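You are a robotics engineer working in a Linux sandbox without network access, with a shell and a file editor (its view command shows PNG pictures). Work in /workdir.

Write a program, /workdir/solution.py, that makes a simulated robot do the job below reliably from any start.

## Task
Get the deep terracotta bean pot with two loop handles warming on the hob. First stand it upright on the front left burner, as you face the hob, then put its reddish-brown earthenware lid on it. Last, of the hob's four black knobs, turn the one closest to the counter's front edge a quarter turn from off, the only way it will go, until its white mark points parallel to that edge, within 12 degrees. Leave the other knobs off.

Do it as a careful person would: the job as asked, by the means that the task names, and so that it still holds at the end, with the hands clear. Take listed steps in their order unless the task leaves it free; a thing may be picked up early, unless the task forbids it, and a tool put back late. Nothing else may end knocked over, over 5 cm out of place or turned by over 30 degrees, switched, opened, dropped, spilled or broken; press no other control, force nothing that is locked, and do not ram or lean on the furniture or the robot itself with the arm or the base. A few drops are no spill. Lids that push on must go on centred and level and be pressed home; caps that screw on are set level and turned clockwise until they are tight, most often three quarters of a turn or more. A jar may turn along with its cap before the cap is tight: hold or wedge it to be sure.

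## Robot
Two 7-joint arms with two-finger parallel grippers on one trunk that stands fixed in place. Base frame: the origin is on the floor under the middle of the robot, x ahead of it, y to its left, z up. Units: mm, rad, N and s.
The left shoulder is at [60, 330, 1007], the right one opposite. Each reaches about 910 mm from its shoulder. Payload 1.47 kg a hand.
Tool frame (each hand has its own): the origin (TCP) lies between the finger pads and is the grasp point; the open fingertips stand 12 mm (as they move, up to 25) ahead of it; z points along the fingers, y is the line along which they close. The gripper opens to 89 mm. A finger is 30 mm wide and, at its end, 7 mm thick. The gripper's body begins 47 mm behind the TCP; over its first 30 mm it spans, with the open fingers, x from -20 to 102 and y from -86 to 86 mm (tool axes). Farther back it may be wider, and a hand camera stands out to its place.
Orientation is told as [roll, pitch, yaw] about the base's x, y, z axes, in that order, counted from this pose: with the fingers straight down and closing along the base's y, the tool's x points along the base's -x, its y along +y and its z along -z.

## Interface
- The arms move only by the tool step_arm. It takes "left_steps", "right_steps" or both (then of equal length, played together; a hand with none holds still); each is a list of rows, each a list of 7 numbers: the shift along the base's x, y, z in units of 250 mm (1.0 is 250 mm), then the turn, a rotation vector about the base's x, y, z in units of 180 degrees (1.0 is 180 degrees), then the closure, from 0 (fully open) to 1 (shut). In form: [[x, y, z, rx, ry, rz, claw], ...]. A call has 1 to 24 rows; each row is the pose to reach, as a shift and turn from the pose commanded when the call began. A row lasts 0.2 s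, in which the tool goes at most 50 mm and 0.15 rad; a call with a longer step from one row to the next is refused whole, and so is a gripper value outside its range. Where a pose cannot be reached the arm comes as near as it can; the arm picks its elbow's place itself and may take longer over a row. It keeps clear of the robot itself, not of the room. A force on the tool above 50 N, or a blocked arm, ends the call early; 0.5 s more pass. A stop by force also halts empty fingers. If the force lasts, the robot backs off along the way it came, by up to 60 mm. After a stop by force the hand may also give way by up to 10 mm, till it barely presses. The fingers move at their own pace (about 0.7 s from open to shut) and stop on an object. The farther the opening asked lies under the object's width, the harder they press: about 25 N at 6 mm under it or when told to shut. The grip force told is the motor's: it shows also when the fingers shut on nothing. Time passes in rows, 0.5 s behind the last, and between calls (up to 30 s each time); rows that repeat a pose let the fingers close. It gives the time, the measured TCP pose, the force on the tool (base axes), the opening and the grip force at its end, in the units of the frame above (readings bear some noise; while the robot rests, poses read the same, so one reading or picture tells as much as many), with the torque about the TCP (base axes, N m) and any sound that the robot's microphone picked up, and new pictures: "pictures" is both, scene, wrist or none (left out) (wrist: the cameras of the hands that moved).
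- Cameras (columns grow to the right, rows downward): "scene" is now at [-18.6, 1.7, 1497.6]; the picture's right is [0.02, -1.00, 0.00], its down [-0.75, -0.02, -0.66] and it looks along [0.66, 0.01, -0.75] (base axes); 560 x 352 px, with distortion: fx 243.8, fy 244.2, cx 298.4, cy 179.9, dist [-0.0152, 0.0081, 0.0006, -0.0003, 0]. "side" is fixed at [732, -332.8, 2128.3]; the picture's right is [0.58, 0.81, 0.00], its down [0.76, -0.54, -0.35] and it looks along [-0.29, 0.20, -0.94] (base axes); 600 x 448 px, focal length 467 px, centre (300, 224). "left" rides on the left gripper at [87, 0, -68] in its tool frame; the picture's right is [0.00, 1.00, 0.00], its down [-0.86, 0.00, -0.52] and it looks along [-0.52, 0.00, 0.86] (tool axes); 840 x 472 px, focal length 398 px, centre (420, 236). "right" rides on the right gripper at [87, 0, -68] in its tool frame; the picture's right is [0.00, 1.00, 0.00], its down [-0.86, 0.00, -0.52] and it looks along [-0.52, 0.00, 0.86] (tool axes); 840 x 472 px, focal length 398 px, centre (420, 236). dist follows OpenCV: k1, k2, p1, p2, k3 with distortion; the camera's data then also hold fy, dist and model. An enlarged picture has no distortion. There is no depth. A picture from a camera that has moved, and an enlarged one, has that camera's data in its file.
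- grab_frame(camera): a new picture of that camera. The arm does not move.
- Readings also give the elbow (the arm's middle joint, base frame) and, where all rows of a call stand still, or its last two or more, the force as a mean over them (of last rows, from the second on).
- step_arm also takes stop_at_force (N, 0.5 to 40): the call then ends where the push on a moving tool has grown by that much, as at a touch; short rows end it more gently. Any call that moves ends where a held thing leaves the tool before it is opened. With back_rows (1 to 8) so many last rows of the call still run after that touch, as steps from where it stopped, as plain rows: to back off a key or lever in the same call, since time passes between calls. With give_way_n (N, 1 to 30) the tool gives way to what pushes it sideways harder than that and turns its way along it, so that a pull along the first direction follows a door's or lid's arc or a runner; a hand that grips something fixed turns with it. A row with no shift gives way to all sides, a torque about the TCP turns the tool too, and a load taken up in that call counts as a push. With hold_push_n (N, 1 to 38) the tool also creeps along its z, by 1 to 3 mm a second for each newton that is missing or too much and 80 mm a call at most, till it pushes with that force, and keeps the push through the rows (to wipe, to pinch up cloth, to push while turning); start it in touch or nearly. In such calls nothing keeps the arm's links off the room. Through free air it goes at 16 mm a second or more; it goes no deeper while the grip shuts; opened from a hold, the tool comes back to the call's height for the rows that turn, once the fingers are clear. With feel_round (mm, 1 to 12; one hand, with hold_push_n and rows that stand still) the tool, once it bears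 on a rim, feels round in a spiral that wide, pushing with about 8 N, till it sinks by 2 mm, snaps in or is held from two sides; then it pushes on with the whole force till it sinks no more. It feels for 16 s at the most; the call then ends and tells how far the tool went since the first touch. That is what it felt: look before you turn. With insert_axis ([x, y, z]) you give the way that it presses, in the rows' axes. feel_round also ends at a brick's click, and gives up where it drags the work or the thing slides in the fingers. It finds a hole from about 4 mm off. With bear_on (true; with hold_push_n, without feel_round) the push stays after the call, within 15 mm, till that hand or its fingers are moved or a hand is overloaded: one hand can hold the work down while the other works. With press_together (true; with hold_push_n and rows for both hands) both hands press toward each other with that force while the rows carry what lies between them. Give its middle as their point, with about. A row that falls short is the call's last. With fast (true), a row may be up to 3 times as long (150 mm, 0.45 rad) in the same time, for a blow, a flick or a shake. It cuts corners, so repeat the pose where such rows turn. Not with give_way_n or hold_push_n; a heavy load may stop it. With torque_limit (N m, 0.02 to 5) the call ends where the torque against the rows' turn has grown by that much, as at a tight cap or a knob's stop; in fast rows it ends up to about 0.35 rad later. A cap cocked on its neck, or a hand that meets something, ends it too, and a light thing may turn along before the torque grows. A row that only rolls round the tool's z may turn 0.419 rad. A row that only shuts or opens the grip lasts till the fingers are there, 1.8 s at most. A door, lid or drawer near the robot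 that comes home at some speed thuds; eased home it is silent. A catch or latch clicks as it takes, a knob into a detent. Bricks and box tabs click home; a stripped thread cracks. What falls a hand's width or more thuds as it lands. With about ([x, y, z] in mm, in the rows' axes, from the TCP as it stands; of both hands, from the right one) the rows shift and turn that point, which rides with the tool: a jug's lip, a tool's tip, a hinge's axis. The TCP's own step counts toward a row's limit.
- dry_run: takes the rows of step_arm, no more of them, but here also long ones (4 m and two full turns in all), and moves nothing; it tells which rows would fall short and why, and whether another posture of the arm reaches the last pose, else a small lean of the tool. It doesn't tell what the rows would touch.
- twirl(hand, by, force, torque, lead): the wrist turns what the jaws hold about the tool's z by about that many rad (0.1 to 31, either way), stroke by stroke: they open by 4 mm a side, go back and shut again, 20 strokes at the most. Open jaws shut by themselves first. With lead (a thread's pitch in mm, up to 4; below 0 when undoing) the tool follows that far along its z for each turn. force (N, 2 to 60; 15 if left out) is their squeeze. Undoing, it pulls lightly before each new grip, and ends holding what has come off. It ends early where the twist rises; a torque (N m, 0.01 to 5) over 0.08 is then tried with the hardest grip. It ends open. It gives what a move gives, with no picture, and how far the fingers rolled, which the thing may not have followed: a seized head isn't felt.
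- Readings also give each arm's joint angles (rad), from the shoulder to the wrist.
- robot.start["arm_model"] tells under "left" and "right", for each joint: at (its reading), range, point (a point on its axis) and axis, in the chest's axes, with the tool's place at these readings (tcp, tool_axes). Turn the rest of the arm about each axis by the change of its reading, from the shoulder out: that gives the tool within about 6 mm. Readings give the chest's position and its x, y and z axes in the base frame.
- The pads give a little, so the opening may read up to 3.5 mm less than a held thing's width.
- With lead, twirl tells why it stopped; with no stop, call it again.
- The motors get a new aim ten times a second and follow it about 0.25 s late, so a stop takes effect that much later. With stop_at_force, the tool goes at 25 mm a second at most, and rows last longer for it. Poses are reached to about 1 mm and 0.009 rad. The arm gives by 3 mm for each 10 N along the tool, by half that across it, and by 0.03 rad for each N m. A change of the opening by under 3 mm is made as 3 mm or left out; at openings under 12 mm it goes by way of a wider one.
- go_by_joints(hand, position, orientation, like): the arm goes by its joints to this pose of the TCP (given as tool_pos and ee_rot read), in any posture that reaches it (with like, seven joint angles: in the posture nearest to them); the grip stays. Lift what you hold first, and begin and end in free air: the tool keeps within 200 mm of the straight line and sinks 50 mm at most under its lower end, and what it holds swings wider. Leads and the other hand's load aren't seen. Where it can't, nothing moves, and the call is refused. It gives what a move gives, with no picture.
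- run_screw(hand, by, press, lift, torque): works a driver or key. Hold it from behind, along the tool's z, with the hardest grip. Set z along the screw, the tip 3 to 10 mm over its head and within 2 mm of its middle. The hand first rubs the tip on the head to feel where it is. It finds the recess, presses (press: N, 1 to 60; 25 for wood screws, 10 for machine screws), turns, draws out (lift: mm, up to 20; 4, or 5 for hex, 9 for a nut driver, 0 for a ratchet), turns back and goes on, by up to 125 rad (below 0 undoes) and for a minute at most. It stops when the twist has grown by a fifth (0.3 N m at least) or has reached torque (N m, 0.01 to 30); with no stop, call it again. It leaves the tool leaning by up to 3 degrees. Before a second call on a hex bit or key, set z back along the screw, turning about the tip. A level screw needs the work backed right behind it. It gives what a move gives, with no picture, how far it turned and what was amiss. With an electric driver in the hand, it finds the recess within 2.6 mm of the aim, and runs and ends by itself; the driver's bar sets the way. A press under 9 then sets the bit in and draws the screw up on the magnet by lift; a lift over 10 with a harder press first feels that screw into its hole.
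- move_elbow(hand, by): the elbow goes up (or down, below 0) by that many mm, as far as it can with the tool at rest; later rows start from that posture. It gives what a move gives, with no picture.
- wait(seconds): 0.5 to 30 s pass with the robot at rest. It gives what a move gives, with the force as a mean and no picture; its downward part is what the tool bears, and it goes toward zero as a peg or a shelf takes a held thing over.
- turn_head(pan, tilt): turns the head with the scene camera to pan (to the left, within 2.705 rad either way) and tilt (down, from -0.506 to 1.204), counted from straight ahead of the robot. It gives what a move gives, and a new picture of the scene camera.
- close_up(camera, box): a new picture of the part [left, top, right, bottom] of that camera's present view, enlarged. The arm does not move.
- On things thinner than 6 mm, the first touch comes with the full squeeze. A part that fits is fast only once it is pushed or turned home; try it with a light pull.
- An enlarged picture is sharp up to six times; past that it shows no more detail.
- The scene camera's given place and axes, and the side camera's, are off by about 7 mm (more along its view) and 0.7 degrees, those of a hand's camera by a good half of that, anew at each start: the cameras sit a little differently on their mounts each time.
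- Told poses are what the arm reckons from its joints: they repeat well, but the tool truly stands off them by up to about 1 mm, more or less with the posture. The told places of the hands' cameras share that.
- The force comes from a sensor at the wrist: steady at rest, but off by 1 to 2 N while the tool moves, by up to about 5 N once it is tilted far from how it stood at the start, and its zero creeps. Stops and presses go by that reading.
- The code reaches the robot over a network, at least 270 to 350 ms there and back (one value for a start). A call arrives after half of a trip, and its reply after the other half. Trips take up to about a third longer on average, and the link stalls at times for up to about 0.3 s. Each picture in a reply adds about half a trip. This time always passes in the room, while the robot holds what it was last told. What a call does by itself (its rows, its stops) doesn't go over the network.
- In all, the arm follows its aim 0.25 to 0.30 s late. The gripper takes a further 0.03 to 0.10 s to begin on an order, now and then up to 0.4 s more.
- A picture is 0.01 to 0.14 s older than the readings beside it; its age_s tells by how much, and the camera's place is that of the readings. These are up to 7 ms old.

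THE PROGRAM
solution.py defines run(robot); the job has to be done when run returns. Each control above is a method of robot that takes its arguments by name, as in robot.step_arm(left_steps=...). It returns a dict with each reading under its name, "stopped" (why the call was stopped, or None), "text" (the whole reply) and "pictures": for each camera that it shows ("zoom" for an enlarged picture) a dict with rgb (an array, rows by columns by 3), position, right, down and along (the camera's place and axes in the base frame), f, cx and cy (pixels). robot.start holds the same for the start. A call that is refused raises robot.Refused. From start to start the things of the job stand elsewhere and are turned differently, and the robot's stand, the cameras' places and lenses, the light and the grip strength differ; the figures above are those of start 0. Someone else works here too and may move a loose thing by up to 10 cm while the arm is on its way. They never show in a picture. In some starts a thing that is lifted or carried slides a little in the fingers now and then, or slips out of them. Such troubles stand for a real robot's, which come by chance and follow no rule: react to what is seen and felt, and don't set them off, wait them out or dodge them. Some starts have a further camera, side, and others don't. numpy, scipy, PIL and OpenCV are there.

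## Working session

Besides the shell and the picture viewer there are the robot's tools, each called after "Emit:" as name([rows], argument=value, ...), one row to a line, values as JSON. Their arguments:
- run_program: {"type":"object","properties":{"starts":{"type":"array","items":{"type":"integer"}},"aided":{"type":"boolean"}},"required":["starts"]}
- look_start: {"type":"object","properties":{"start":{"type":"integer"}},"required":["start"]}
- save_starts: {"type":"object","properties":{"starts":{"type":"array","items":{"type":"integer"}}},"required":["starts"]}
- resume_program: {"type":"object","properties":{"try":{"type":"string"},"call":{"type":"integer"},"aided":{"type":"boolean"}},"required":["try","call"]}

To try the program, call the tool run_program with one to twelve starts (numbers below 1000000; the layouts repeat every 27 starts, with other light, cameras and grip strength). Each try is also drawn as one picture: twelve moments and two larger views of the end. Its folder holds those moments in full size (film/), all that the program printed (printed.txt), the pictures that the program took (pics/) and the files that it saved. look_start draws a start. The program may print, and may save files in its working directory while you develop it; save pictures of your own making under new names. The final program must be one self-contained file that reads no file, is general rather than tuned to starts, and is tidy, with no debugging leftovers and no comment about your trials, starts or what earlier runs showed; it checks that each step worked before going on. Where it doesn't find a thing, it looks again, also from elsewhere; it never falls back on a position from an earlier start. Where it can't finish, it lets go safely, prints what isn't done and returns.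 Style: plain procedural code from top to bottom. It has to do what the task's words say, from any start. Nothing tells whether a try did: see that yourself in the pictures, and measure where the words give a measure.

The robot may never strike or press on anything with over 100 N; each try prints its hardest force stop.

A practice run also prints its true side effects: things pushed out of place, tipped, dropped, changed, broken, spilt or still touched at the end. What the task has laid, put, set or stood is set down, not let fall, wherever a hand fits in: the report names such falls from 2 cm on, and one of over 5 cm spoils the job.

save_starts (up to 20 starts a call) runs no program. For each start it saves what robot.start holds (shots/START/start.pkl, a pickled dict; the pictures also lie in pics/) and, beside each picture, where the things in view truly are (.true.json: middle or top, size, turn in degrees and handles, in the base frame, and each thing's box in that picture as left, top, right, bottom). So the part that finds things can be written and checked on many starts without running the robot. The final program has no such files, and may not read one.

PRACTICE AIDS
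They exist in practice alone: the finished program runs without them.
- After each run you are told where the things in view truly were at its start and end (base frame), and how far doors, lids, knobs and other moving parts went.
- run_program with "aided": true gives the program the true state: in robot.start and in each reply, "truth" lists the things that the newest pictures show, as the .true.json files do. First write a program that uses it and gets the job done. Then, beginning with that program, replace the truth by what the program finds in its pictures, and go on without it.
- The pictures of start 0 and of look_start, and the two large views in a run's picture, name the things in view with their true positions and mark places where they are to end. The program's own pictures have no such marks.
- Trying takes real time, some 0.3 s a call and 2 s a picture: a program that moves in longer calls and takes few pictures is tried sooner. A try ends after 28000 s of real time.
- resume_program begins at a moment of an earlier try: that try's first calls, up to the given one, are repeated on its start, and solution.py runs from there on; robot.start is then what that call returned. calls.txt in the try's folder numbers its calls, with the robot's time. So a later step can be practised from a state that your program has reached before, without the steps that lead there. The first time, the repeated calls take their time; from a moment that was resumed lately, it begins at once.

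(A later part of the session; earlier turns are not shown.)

View /workdir/view/scenes0.png

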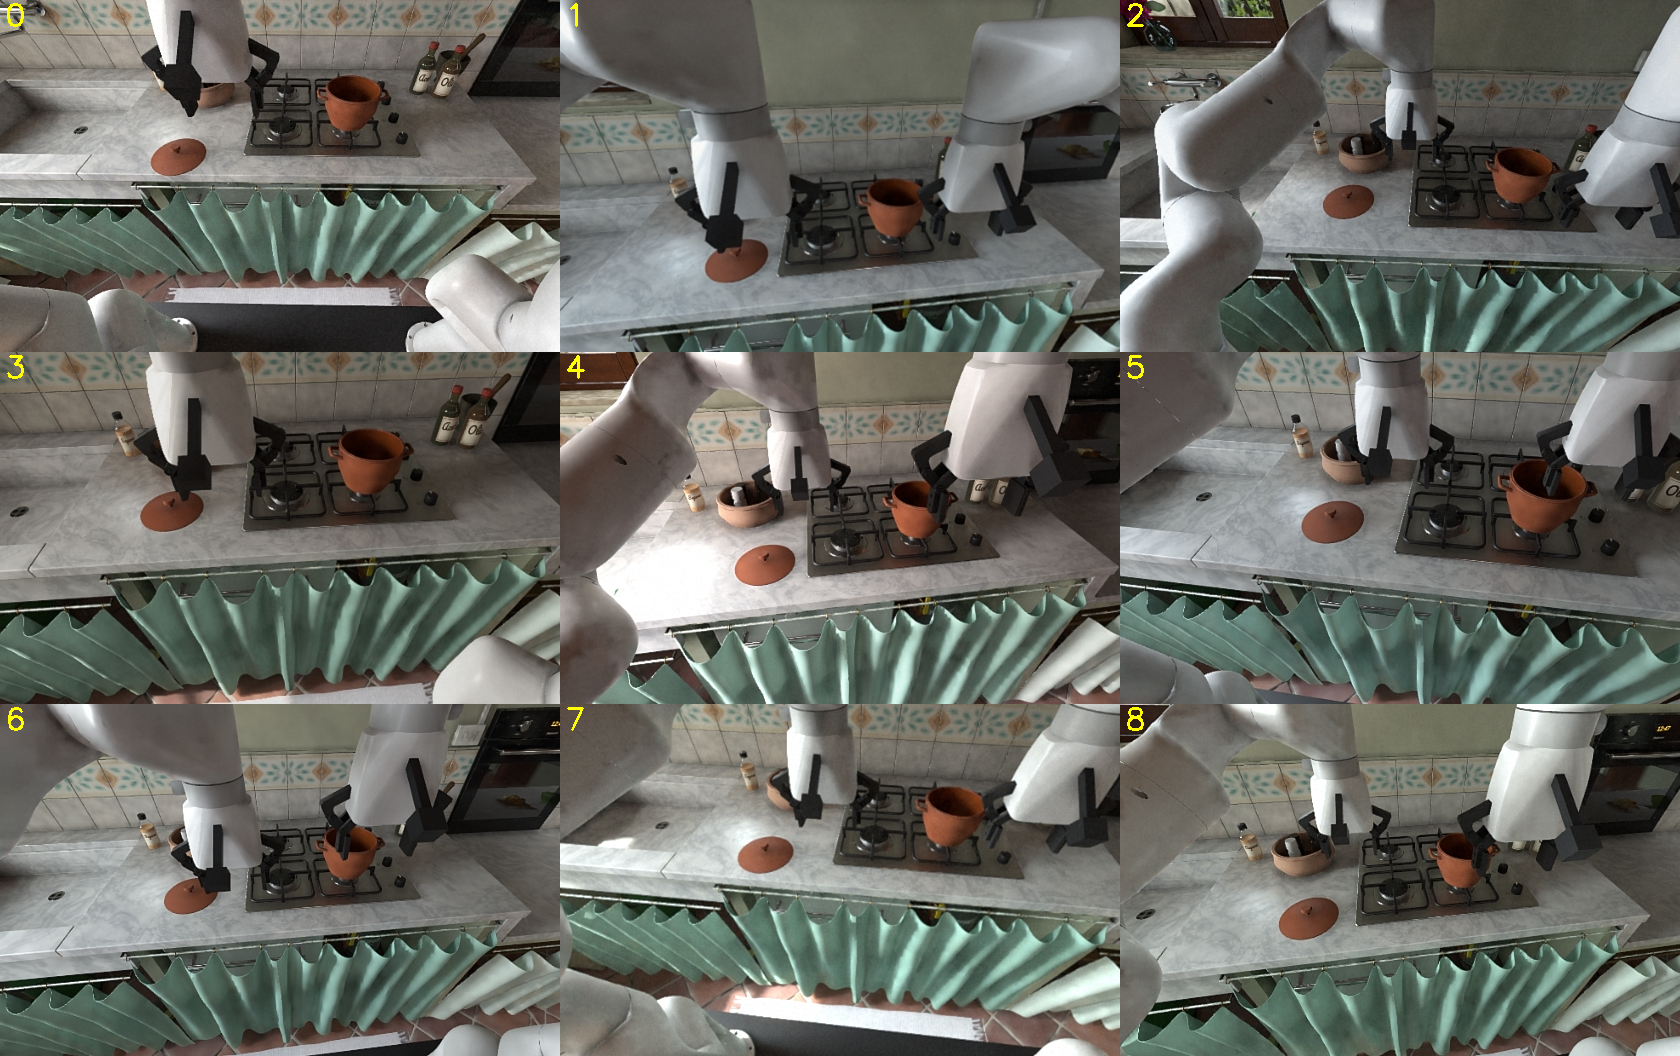

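View /workdir/view/sides0.png

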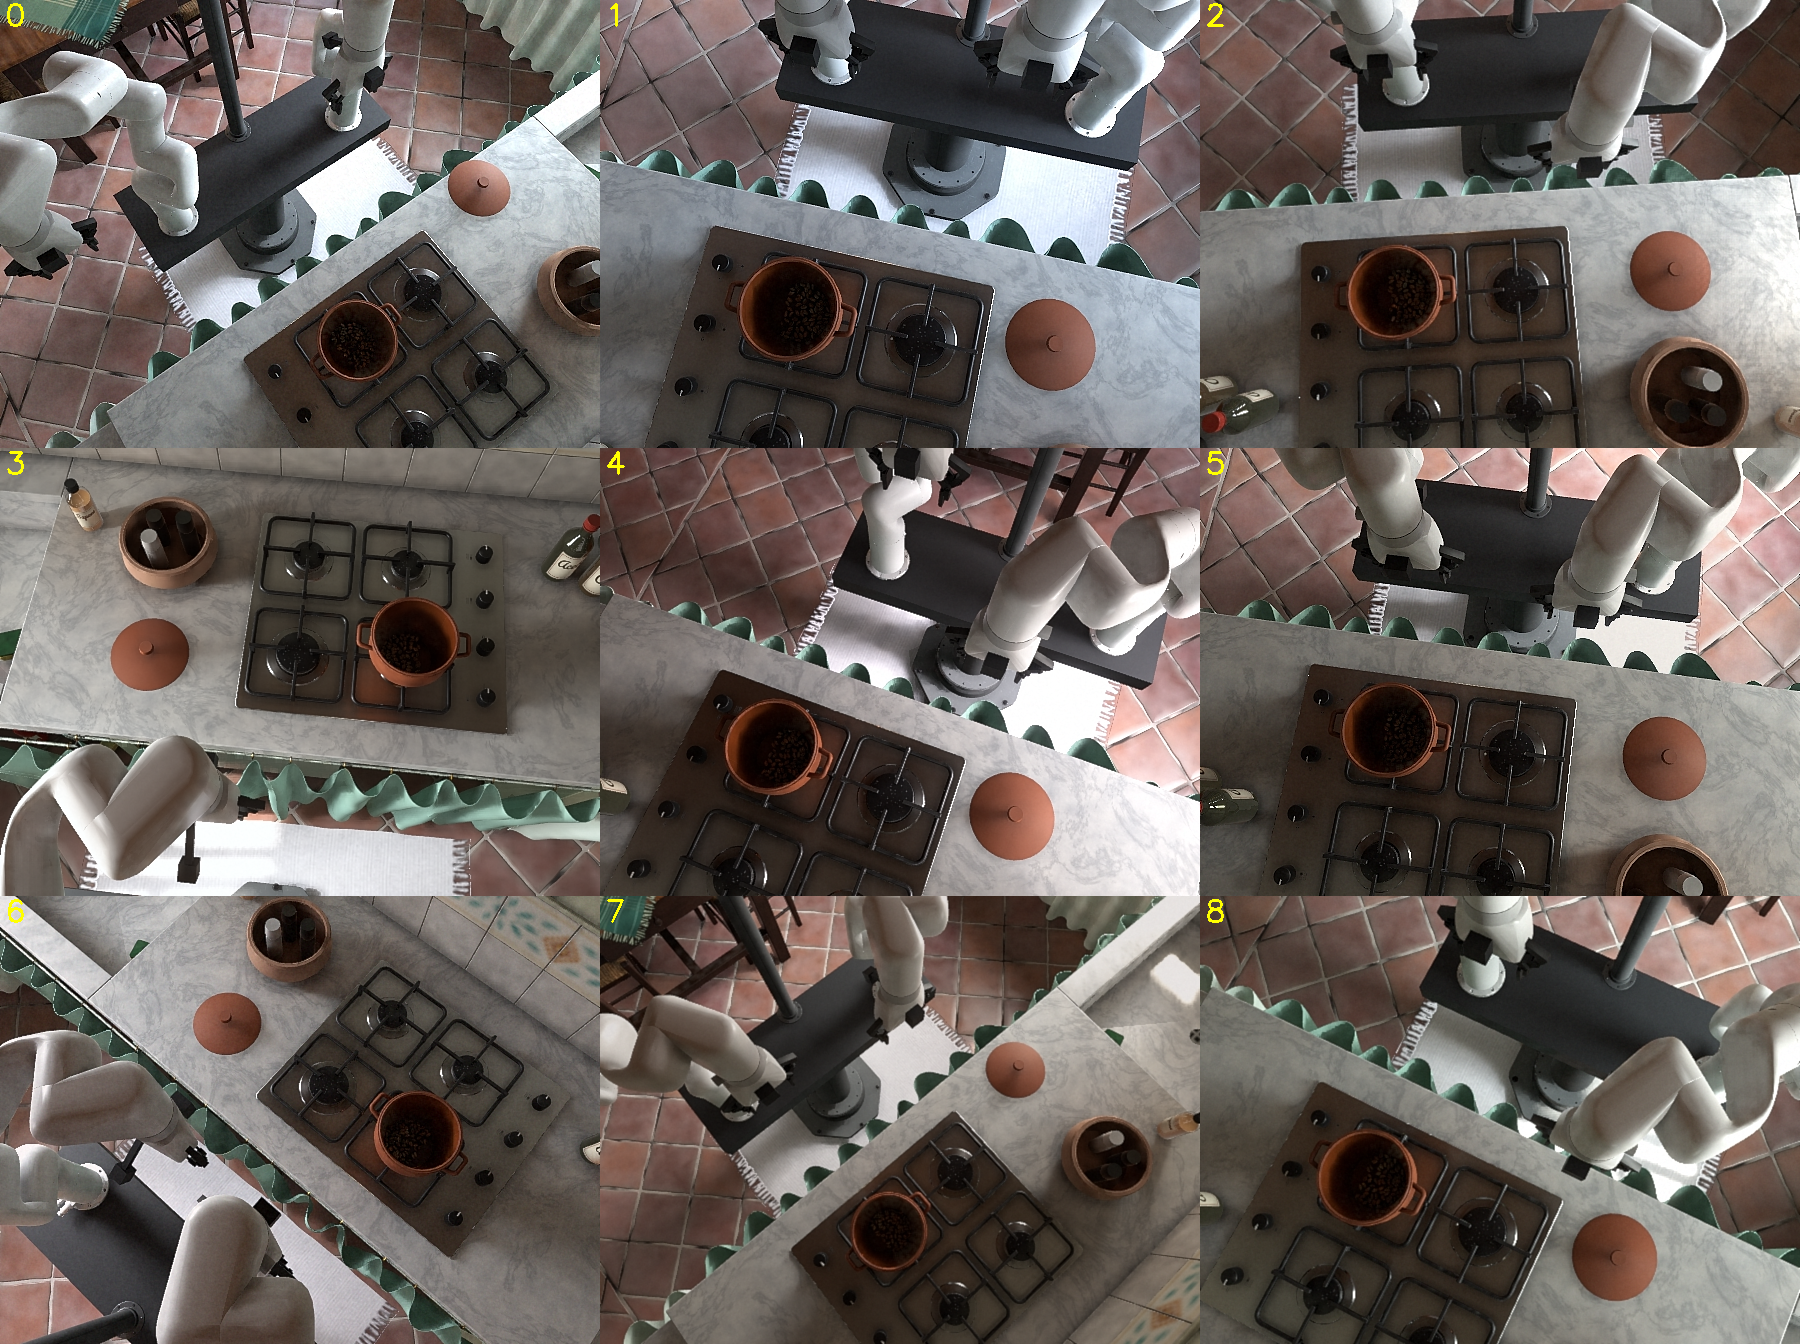

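View /workdir/view/scenes1.png

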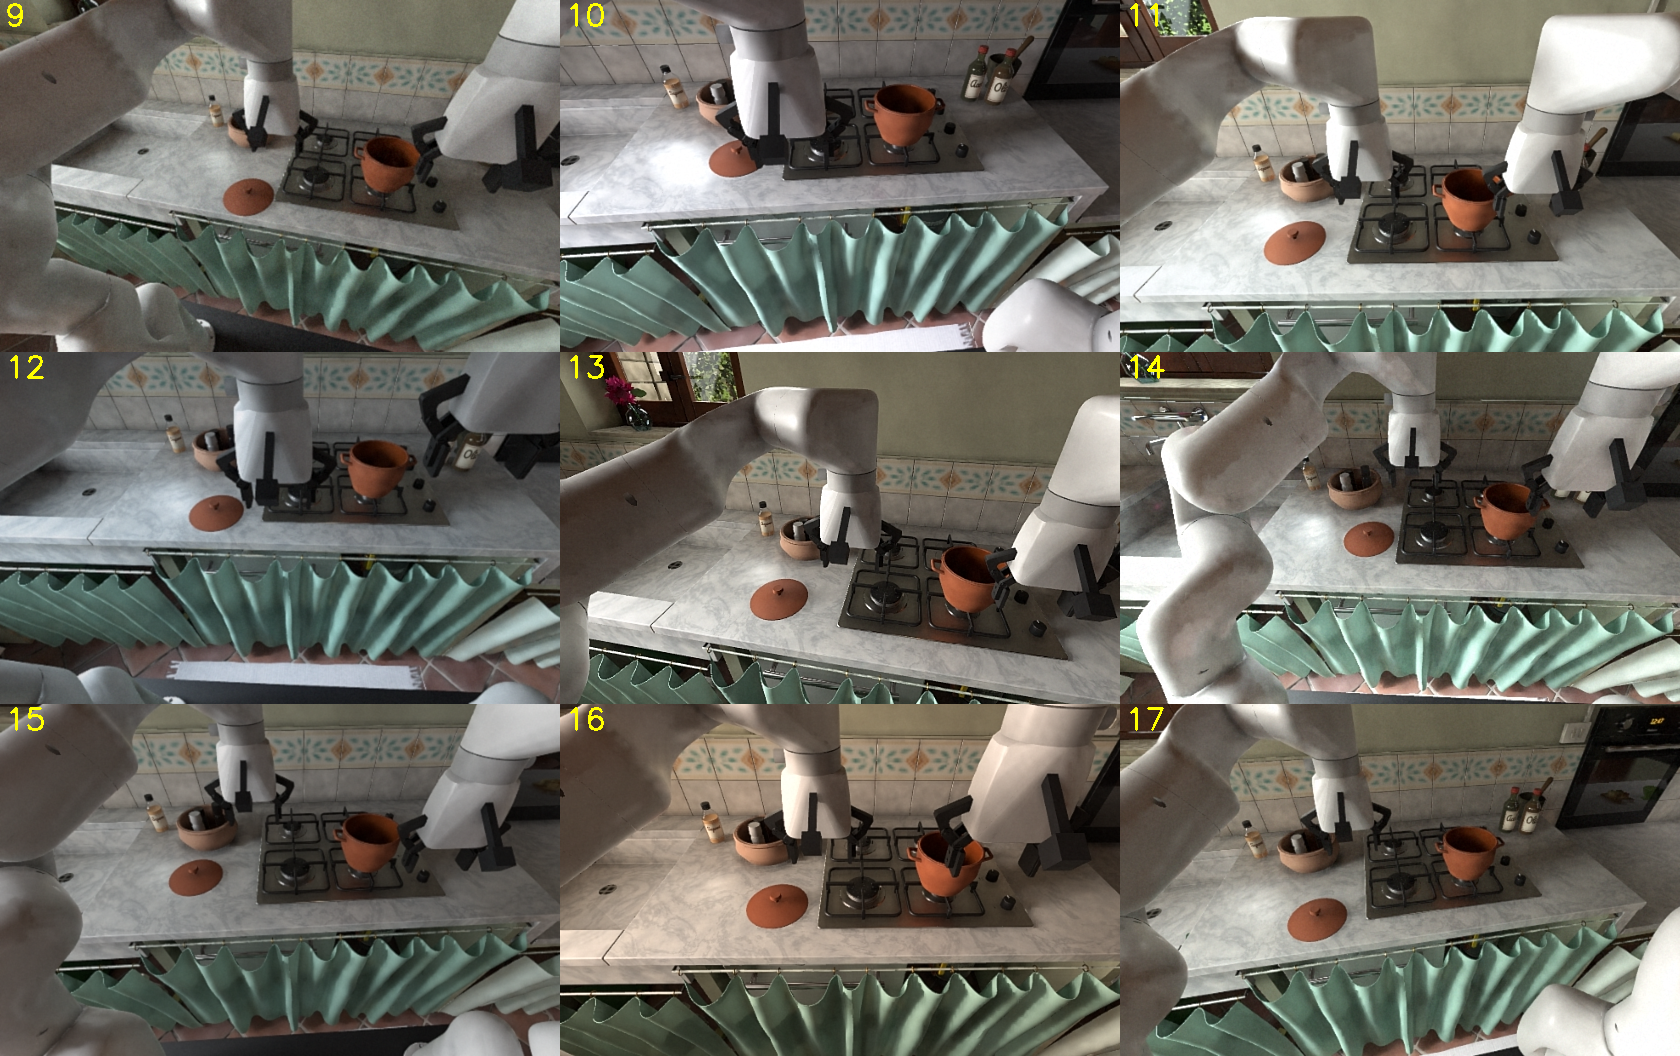

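```bash
cd /workdir; cat > dev/lib.py <<'E'
import numpy as np, pickle
from scipy.spatial.transform import Rotation as Rot
R0 = np.diag([-1.0, 1.0, -1.0])
def unit(v):
    v=np.asarray(v,float); return v/np.linalg.norm(v)
def rot_of(rpy): return Rot.from_euler('xyz', rpy).as_matrix() @ R0
def rpy_of(R): return Rot.from_matrix(R @ R0.T).as_euler('xyz')
def pose(r, hand): return np.array(r[hand+'_tool_pos'],float), rot_of(r[hand+'_ee_rot'])
def frame(z, x):
    z=unit(z); x=np.asarray(x,float); x=unit(x-z*(x@z)); return np.column_stack([x,np.cross(z,x),z])
def tool(heading, tilt, roll=0.0):
    "heading: azimuth the fingers lean toward; tilt from straight down; roll about tool z (deg)"
    return Rot.from_euler('z',heading,degrees=True).as_matrix()@Rot.from_euler('y',-tilt,degrees=True).as_matrix()@R0@Rot.from_euler('z',roll,degrees=True).as_matrix()
CHEST=np.array([0,0,1007.0])
def rodr(a,t):
    K=np.array([[0,-a[2],a[1]],[a[2],0,-a[0]],[-a[1],a[0],0]])
    return np.eye(3)+np.sin(t)*K+(1-np.cos(t))*K@K
def fk(m,q):
    R=np.eye(3); t=np.zeros(3); P=[];A=[]
    for i in range(7):
        p=np.array(m['point'][i]); a=unit(m['axis'][i])
        P.append(R@p+t+CHEST); A.append(R@a)
        Ri=rodr(a,q[i]-m['at'][i]); t=t+R@(p-Ri@p); R=R@Ri
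    return R@np.array(m['tcp'])+t+CHEST, R@np.array(m['tool_axes']).T, np.array(P), np.array(A)
def ik(m,p,R,q0,n=100):
    q=np.array(q0,float); lo,hi=np.array(m['range']).T
    for _ in range(n):
        pp,RR,P,A=fk(m,q)
        e=np.r_[(p-pp)/300, Rot.from_matrix(R@RR.T).as_rotvec()]
        if np.linalg.norm(e)<1e-3: break
        J=np.vstack([np.cross(A,pp-P).T/300,A.T])
        dq=J.T@np.linalg.solve(J@J.T+0.003*np.eye(6),e)
        dq*=min(1,0.3/np.abs(dq).max())
        q=np.clip(q+dq,lo+0.03,hi-0.03)
    return q,np.linalg.norm(e[:3])*300,np.linalg.norm(e[3:])
def brief(r,hands=('left','right')):
    s='t=%.1f'%r['time_s']
    for h in hands:
        s+=' | %s p=%s rpy=%s F=%s T=%s w=%s gf=%s q=%s'%(h[0],r[h+'_tool_pos'],r[h+'_ee_rot'],r[h+'_contact_force'],r[h+'_wrist_torque'],r[h+'_gripper_width'],r[h+'_gripper_force'],r[h+'_joint angles'])
    if r['stopped']: s+=' STOP: '+str(r['stopped'])
    return s
STATE={}
def begin(robot):
    STATE['r']=robot.start
    for h in ('left','right'):
        STATE[h]=pose(robot.start,h); STATE[h+'_claw']=1-robot.start[h+'_gripper_width']/89 if robot.start[h+'_gripper_force']<3 else 1.0
        STATE[h+'_claw']=float(np.clip(STATE[h+'_claw'],0,1))
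def move(robot, step=45.0, turn=0.14, opts=None, **goals):
    "goals: left=(p,R[,claw])"
    opts=opts or {}
    n=1
    for h,g in goals.items():
        p0,Ra=STATE[h]
        n=max(n,int(np.ceil(np.linalg.norm(np.array(g[0])-p0)/step)),int(np.ceil(Rot.from_matrix(g[1]@Ra.T).magnitude()/turn)))
        if len(g)>2: STATE[h+'_claw']=g[2]
    while n>0:
        k=min(n,24); kw={}
        for h,g in goals.items():
            p0,Ra=STATE[h]; d=(np.array(g[0])-p0); rv=Rot.from_matrix(g[1]@Ra.T).as_rotvec()
            kw[h+'_steps']=[[*(d*(i+1)/n/250),*(rv*(i+1)/n/np.pi),STATE[h+'_claw']] for i in range(k)]
            kw[h+'_steps']=[[float(v) for v in row] for row in kw[h+'_steps']]
            STATE[h]=(p0+d*k/n,Rot.from_rotvec(rv*k/n).as_matrix()@Ra)
        r=robot.step_arm(**kw,**opts); STATE['r']=r
        n-=k
        for h in goals:
            p,R=pose(r,h)
            if r['stopped'] or np.linalg.norm(p-STATE[h][0])>8: 
                print('   resync',h,np.round(p-STATE[h][0],1), r['text'][:300] if not r['stopped'] else '')
                STATE[h]=(p,R)
        if r['stopped']: break
    print(brief(r,tuple(goals)))
    return r
def joints(robot,h,p,R,like=None):
    kw={} if like is None else {'like':[float(v) for v in like]}
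    r=robot.go_by_joints(hand=h,position=[float(v) for v in p],orientation=[float(v) for v in rpy_of(R)],**kw)
    STATE[h]=pose(r,h); STATE['r']=r
    print('J',brief(r,(h,)))
    return r
def project(pic,P):
    d=np.asarray(P,float)-pic['position']
    x=d@pic['right']/(d@pic['along']); y=d@pic['down']/(d@pic['along'])
    if 'dist' in pic:
        k1,k2,p1,p2,k3=pic['dist']; r2=x*x+y*y; s=1+k1*r2+k2*r2**2+k3*r2**3
        x,y=x*s+2*p1*x*y+p2*(r2+2*x*x), y*s+p1*(r2+2*y*y)+2*p2*x*y
    return np.stack([pic['cx']+pic['f']*x,pic['cy']+pic.get('fy',pic['f'])*y],-1)
def truth(r):
    return {t['name']:t for t in r['truth']}
def zoom(robot,cam,pic,P,half_mm):
    c=project(pic,P); d=(np.asarray(P)-pic['position'])@pic['along']; hw=half_mm*pic['f']/d
    H,W=pic['rgb'].shape[:2]
    box=[max(0,c[0]-hw),max(0,c[1]-hw*.75),min(W,c[0]+hw),min(H,c[1]+hw*.75)]
    return robot.close_up(camera=cam,box=[int(v) for v in box])['pictures']['zoom']
E
cat > dev/mk.sh <<'E'
#!/bin/bash
cat /workdir/dev/lib.py /workdir/dev/$1 > /workdir/solution.py
E
chmod +x dev/mk.sh
cat > dev/e1.py <<'E'
def run(robot):
    begin(robot); T=truth(robot.start); print(T)
    pot=np.array(T['bean pot']['centre']); lid=np.array(T['lid']['centre']); knob=np.array(T['hob front left knob']['centre'])
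    P=robot.start['pictures']
    keep=[]
    keep.append(zoom(robot,'side',P['side'],pot+[0,0,40],140))
    keep.append(zoom(robot,'side',P['side'],lid,110))
    keep.append(zoom(robot,'side',P['side'],knob,100))
    # side views from the hands
    move(robot,left=([300,330,1230],tool(0,0)),right=([300,-330,1230],tool(0,0)))
    move(robot,left=([lid[0]-200,lid[1],1110],tool(0,40)),right=([pot[0]-220,pot[1],1230],tool(0,30)))
    move(robot,left=([lid[0]-200,lid[1],1080],tool(0,55)),right=([pot[0]-230,pot[1],1190],tool(0,55)))
    for h,t,s in (('left',lid,110),('right',pot,150)):
        r=robot.grab_frame(camera=h); print(r['text']); keep.append(r['pictures'][h])
        keep.append(zoom(robot,h,r['pictures'][h],t,s))
    r=robot.grab_frame(camera='scene'); keep.append(r['pictures']['scene'])
    print({k:v for k,v in keep[-2].items() if k!='rgb'}, keep[-2]['rgb'].shape)
    pickle.dump(keep,open('keep.pkl','wb'))
E
dev/mk.sh e1.py
```

```text
(no output)
```

Emit:
run_program(starts=[3], aided=true)

```text
start 3: the program ran to its end; ended at 11 s after 11 calls; force stops 0; side effects: none; picture: runs/003_start3/film.png
truly, at the start (base frame, mm): bean pot middle [700.0, -257.0, 1038.0], turned -90.0 degrees; hob front left ring top [700.0, -25.0, 978.0], turned -90.0 degrees; lid middle [672.0, 306.0, 951.0], turned -9.0 degrees; hob front left knob middle [640.0, -440.0, 950.0], turned to 0.0 degrees (shut 0.0, open 160.0); curtain ring middle [482.0, -615.0, 870.0], slid to 0.0 (shut 0.0, open 80.0); curtain ring middle [482.0, 53.0, 870.0], slid to 0.0 (shut 0.0, open 562.0); curtain ring middle [482.0, -479.0, 870.0], slid to 0.0 (shut 0.0, open 160.0); curtain ring middle [482.0, -33.0, 870.0], slid to 0.0 (shut 0.0, open 481.0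)
truly, at the end (base frame, mm): bean pot middle [700.0, -257.0, 1038.0], turned -90.0 degrees; hob front left ring top [700.0, -25.0, 978.0], turned -90.0 degrees; lid middle [672.0, 306.0, 951.0], turned -9.0 degrees; hob front left knob middle [640.0, -440.0, 950.0], turned to 0.0 degrees (shut 0.0, open 160.0); dishwasher program dial middle [573.0, 165.0, 777.0], turned to 0.0 degrees (shut 0.0, open 240.0); hob back left knob middle [760.0, -440.0, 950.0], turned to 0.0 degrees (shut 0.0, open 160.0); salt cellar middle [900.0, 325.0, 995.0], turned -90.0 degrees
truly, parts that move: hob front left knob turns from 0 (shut) to 160 (open) degrees: 0 at the start, 0 to 0 on the way, 0 at the end; curtain ring slides from 0 (shut) to 80 (open) mm: 0 at the start, 0 to 0 on the way, 0 at the end; curtain ring slides from 0 (shut) to 562 (open) mm: 0 at the start, 0 to 0 on the way, 0 at the end; curtain ring slides from 0 (shut) to 160 (open) mm: 0 at the start, 0 to 0 on the way, 0 at the end; curtain ring slides from 0 (shut) to 481 (open) mm: 0 at the start, 0 to 0 on the way, 0 at the end; curtain ring slides from 0 (shut) to 722 (open) mm: 0 at the start, 0 to 0 on the way, 0 at the end; curtain ring slides from 0 (shut) to 241 (open) mm: 0 at the start, 0 to 0 on the way, 0 at the end; curtain ring slides from 0 (shut) to 321 (open) mm: 0 at the start, 0 to 0 on the way, 0 at the end
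{'bean pot': {'name': 'bean pot', 'centre': [700.0, -257.0, 1038.0], 'size': [234.0, 170.0, 120.0], 'yaw': -90.0, 'tilt': 0, 'foot_top_z': [978.0, 1098.0]}, 'hob front left ring': {'name': 'hob front left ring', 'top': [700.0, -25.0, 978.0], 'size': [170.0, 170.0], 'yaw': -90.0}, 'lid': {'name': 'lid', 'centre': [672.0, 306.0, 951.0], 'size': [176.0, 176.0, 42.0], 'yaw': -9.0, 'tilt': 0, 'foot_top_z': [930.0, 972.0]}, 'hob front left knob': {'name': 'hob front left knob', 'centre': [640.0, -440.0, 950.0], 'handles': [[640.0, -440.0, 953.0]], 'moves': 'turns', 'axis': [0.0, 0.0, -1.0], 'pivot': [640.0, -440.0, 936.0], 'now': 0.0, 'shut_open': [0.0, 160.0]}, 'curtain ring': {'name': 'curtain ring', 'centre': [482.0, -33.0, 870.0], 'moves': 'slides', 'axis': [0.0, -1.0, 0.0], 'now': 0.0, 'shut_open': [0.0, 481.0]}}
t=4.2 | l p=[299.9, 329.9, 1229.6] rpy=[-0.002, 0.002, 0.0] F=[0.3, -0.2, 0.0] T=[0.01, 0.04, 0.01] w=89.0 gf=0.1 q=[0.562, -0.654, -0.269, 1.792, -0.175, 1.981, -2.866] | r p=[299.9, -329.4, 1230.0] rpy=[-0.002, 0.0, 0.0] F=[0.0, -0.1, -0.3] T=[0.01, -0.01, -0.01] w=89.0 gf=0.0 q=[-0.597, -0.661, 0.284, 1.791, 0.187, 1.986, 2.848]
t=6.3 | l p=[471.6, 305.8, 1109.4] rpy=[0.0, -0.696, 0.002] F=[0.0, 0.2, -0.6] T=[-0.03, -0.07, -0.01] w=89.0 gf=0.0 q=[0.494, -0.768, -0.335, 2.524, -0.532, 0.71, -2.681] | r p=[480.3, -256.7, 1230.5] rpy=[0.002, -0.52, -0.002] F=[0.1, -0.4, -0.1] T=[0.05, -0.01, 0.02] w=89.0 gf=0.1 q=[-0.775, -0.672, 0.6, 1.92, 0.473, 1.278, 2.937]
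t=8.1 | l p=[472.1, 306.3, 1080.6] rpy=[-0.002, -0.963, 0.002] F=[-1.2, 0.1, -0.6] T=[0.0, -0.18, 0.02] w=89.0 gf=0.0 q=[0.25, -0.799, -0.276, 2.793, -0.81, 0.216, -2.475] | r p=[470.1, -257.0, 1190.6] rpy=[-0.002, -0.963, 0.002] F=[0.0, -0.1, -0.6] T=[0.0, -0.06, -0.01] w=89.0 gf=0.0 q=[-0.569, -1.007, 0.574, 2.484, 0.787, 0.654, 2.759]
taken
taken
{'position': array([ 365.6, -256.3, 1158.7]), 'right': array([1.1e-03, 1.0e+00, 2.0e-04]), 'down': array([ 6.790e-02, -3.000e-04,  9.977e-01]), 'along': array([ 0.9977, -0.001 , -0.0679]), 'f': 742.0, 'cx': 420.9, 'cy': 440.3, 'age_s': 0.099} (472, 840, 3)
```

```bash
cd /workdir; ls runs/003_start3 runs/003_start3/*/; cat runs/003_start3/calls.txt; cat > dev/mont.py <<'E'
import sys, cv2, numpy as np
out=sys.argv[1]; cols=int(sys.argv[2]); fs=sys.argv[3:]
ims=[cv2.imread(f) for f in fs]
W=max(i.shape[1] for i in ims); H=max(i.shape[0] for i in ims)
t=[]
for f,i in zip(fs,ims):
    c=np.zeros((H,W,3),np.uint8); c[:i.shape[0],:i.shape[1]]=i
    cv2.putText(c,f.split('/')[-1][:-4]+' '+(f.split('/')[-3] if f.count('/')>2 else ''),(5,18),0,.55,(0,255,255),1); t.append(c)
while len(t)%cols: t.append(np.zeros((H,W,3),np.uint8))
g=np.vstack([np.hstack(t[k:k+cols]) for k in range(0,len(t),cols)])
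if g.shape[1]>1800: s=1800/g.shape[1]; g=cv2.resize(g,None,fx=s,fy=s,interpolation=cv2.INTER_AREA)
cv2.imwrite(out,g)
E
python3 dev/mont.py view/m.png 2 $(ls runs/003_start3/pics/*.png | grep -v '/000_')
```

```text
runs/003_start3:
calls.txt
film
film.png
keep.pkl
pics
printed.txt
solution.py

runs/003_start3/film/:
00_0s.png
01_0s.png
02_6s.png
03_6s.png
04_6s.png
05_6s.png
06_11s.png
07_11s.png
08_11s.png
09_11s.png
10_11s.png
11_11s.png

runs/003_start3/pics/:
000_left.json
000_left.png
000_right.json
000_right.png
000_scene.json
000_scene.png
000_side.json
000_side.png
001_zoom.json
001_zoom.png
002_zoom.json
002_zoom.png
003_zoom.json
003_zoom.png
008_left.json
008_left.png
009_zoom.json
009_zoom.png
010_right.json
010_right.png
011_zoom.json
011_zoom.png
012_scene.json
012_scene.png
1 0.3 s close_up
2 0.9 s close_up
3 1.5 s close_up
4 4.2 s step_arm
5 6.3 s step_arm
6 8.1 s step_arm
7 8.5 s grab_frame
8 9.1 s close_up
9 9.8 s grab_frame
10 10.4 s close_up
11 11.0 s grab_frame
```

View /workdir/view/m.png

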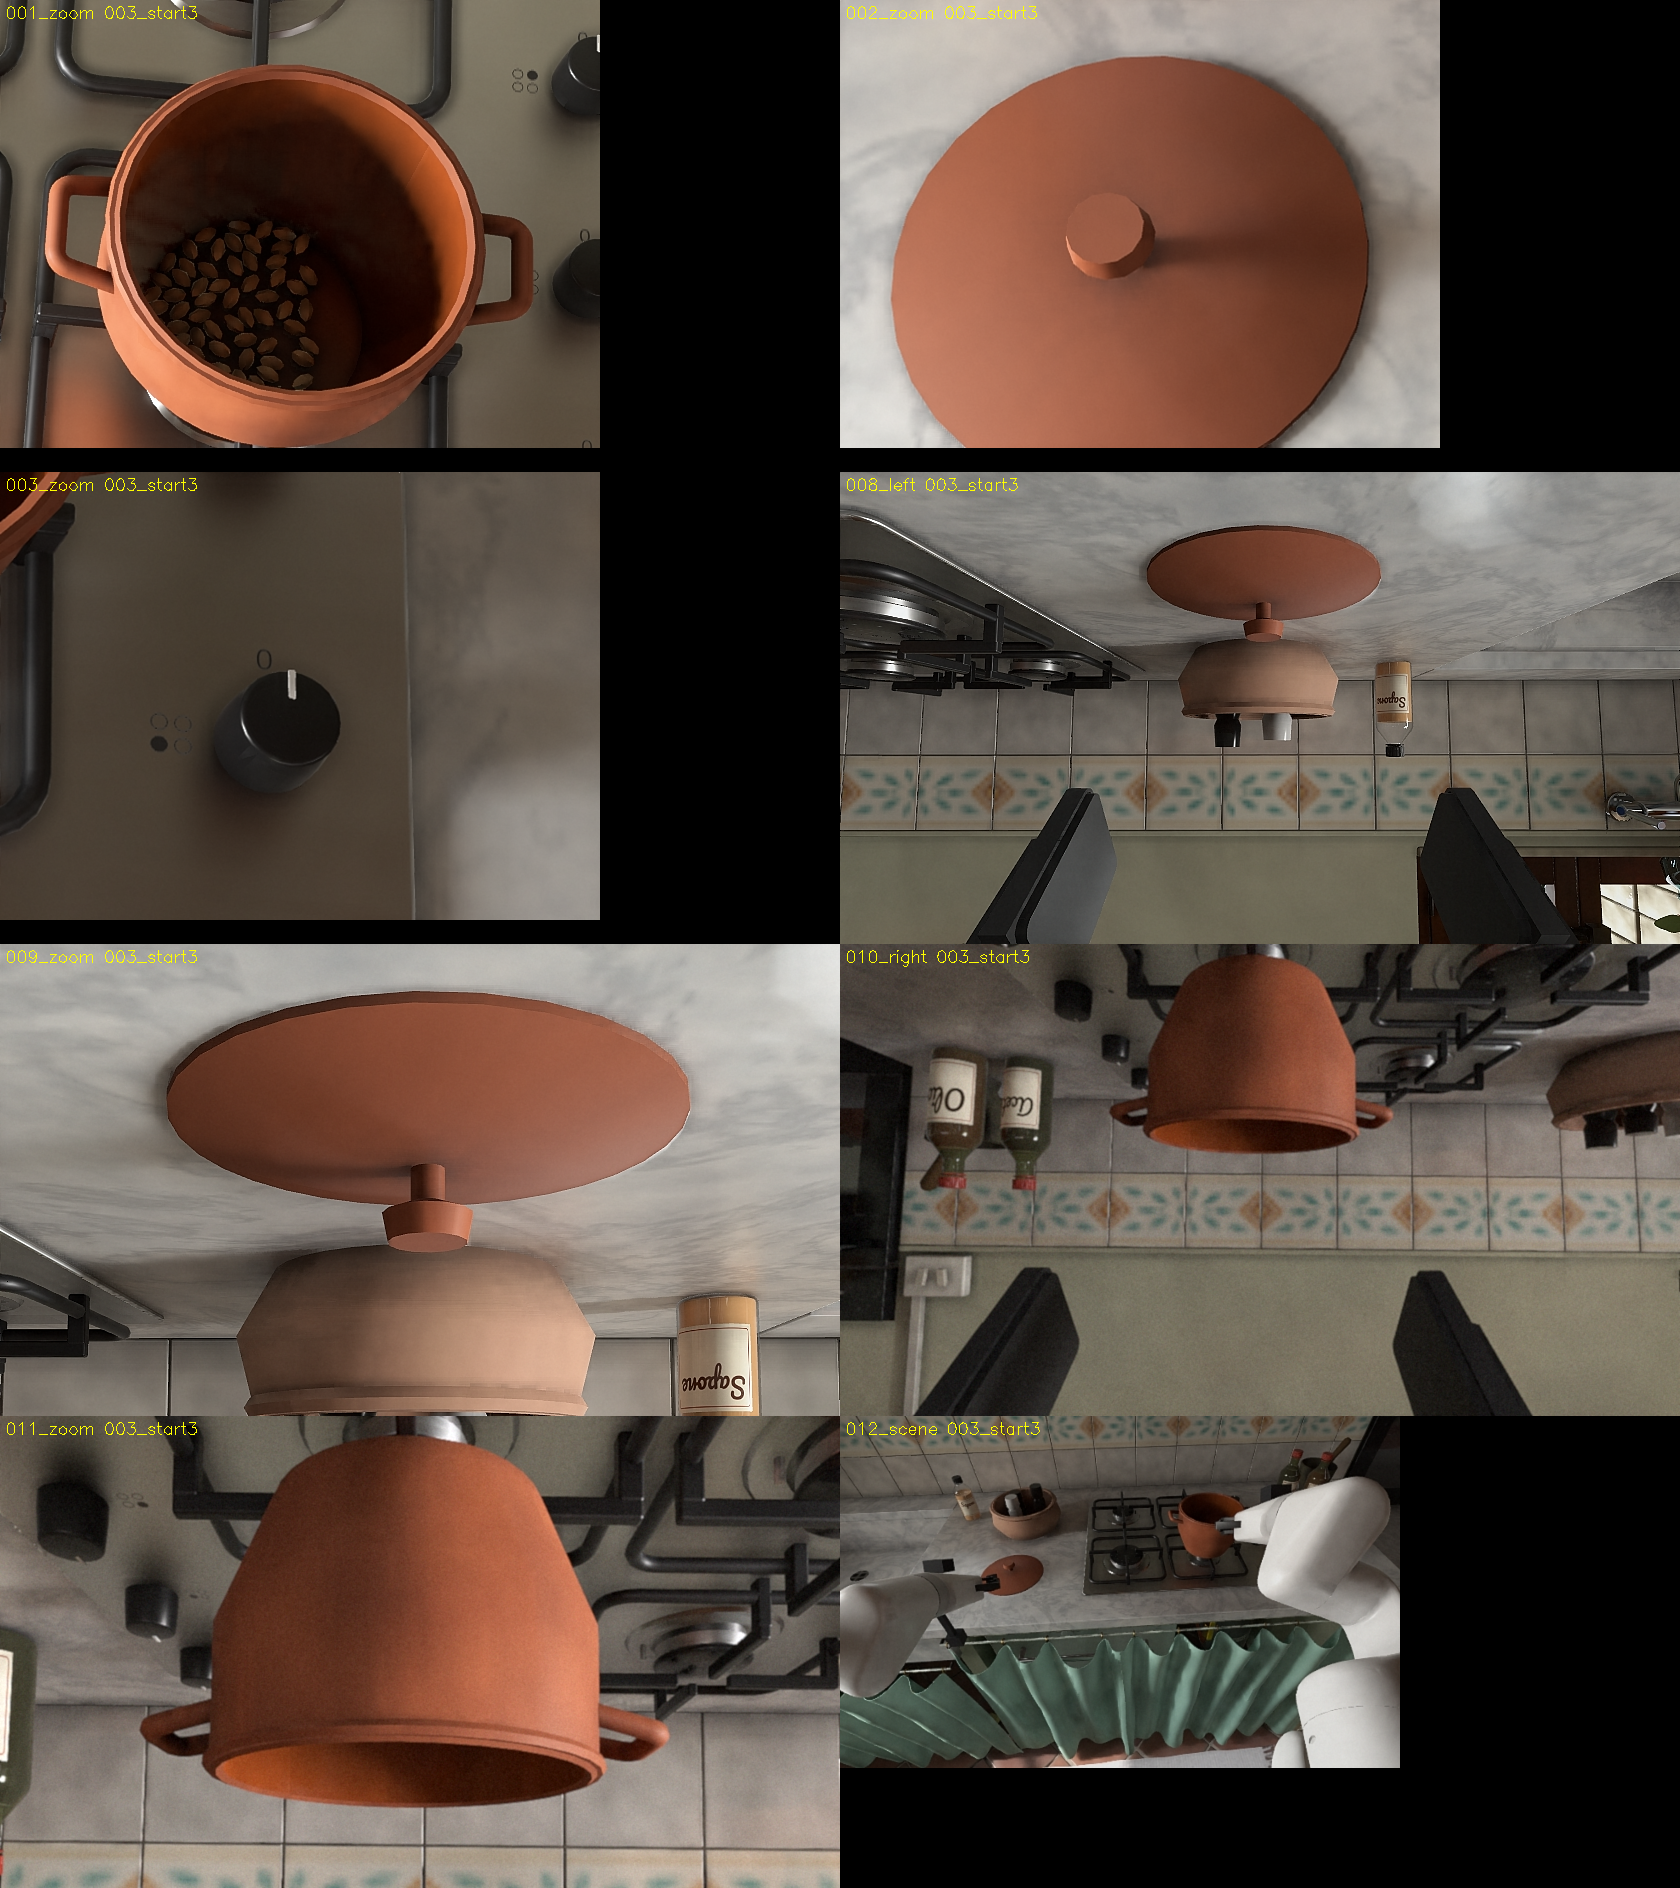

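```bash
cd /workdir; cat > dev/g1.py <<'E'
import sys; sys.path.insert(0,'dev')
from lib import *
import cv2
K=pickle.load(open('runs/003_start3/keep.pkl','rb'))
def ortho(pic,c,u,v,half,res=0.25):
    a=np.arange(-half[0],half[0],res); b=np.arange(-half[1],half[1],res)
    A,B=np.meshgrid(a,b)
    P=np.array(c)+A[...,None]*np.array(u)+B[...,None]*np.array(v)
    uv=project(pic,P).astype(np.float32)
    im=cv2.remap(pic['rgb'],uv[...,0]-.5,uv[...,1]-.5,cv2.INTER_LINEAR).copy()
    for k in range(-half[0]//10*10,half[0],10):
        x=int((k+half[0])/res); cv2.line(im,(x,0),(x,8 if k%50 else im.shape[0]),(0,255,0),1)
    for k in range(-half[1]//10*10,half[1],10):
        y=int((k+half[1])/res); cv2.line(im,(0,y),(8 if k%50 else im.shape[1],y),(0,255,0),1)
    return im
a=ortho(K[6],[700,-257,1050],[0,-1,0],[0,0,-1],(140,90),.2)
b=ortho(K[4],[672,306,950],[0,-1,0],[0,0,-1],(140,45),.2)
c=ortho(K[0],[700,-257,1093],[0,-1,0],[-1,0,0],(140,100),.2)
cv2.imwrite('view/m.png',np.vstack([a,b])[:,:,::-1]); cv2.imwrite('view/m2.png',c[:,:,::-1])
E
python3 dev/g1.py
```

```text
(no output)
```

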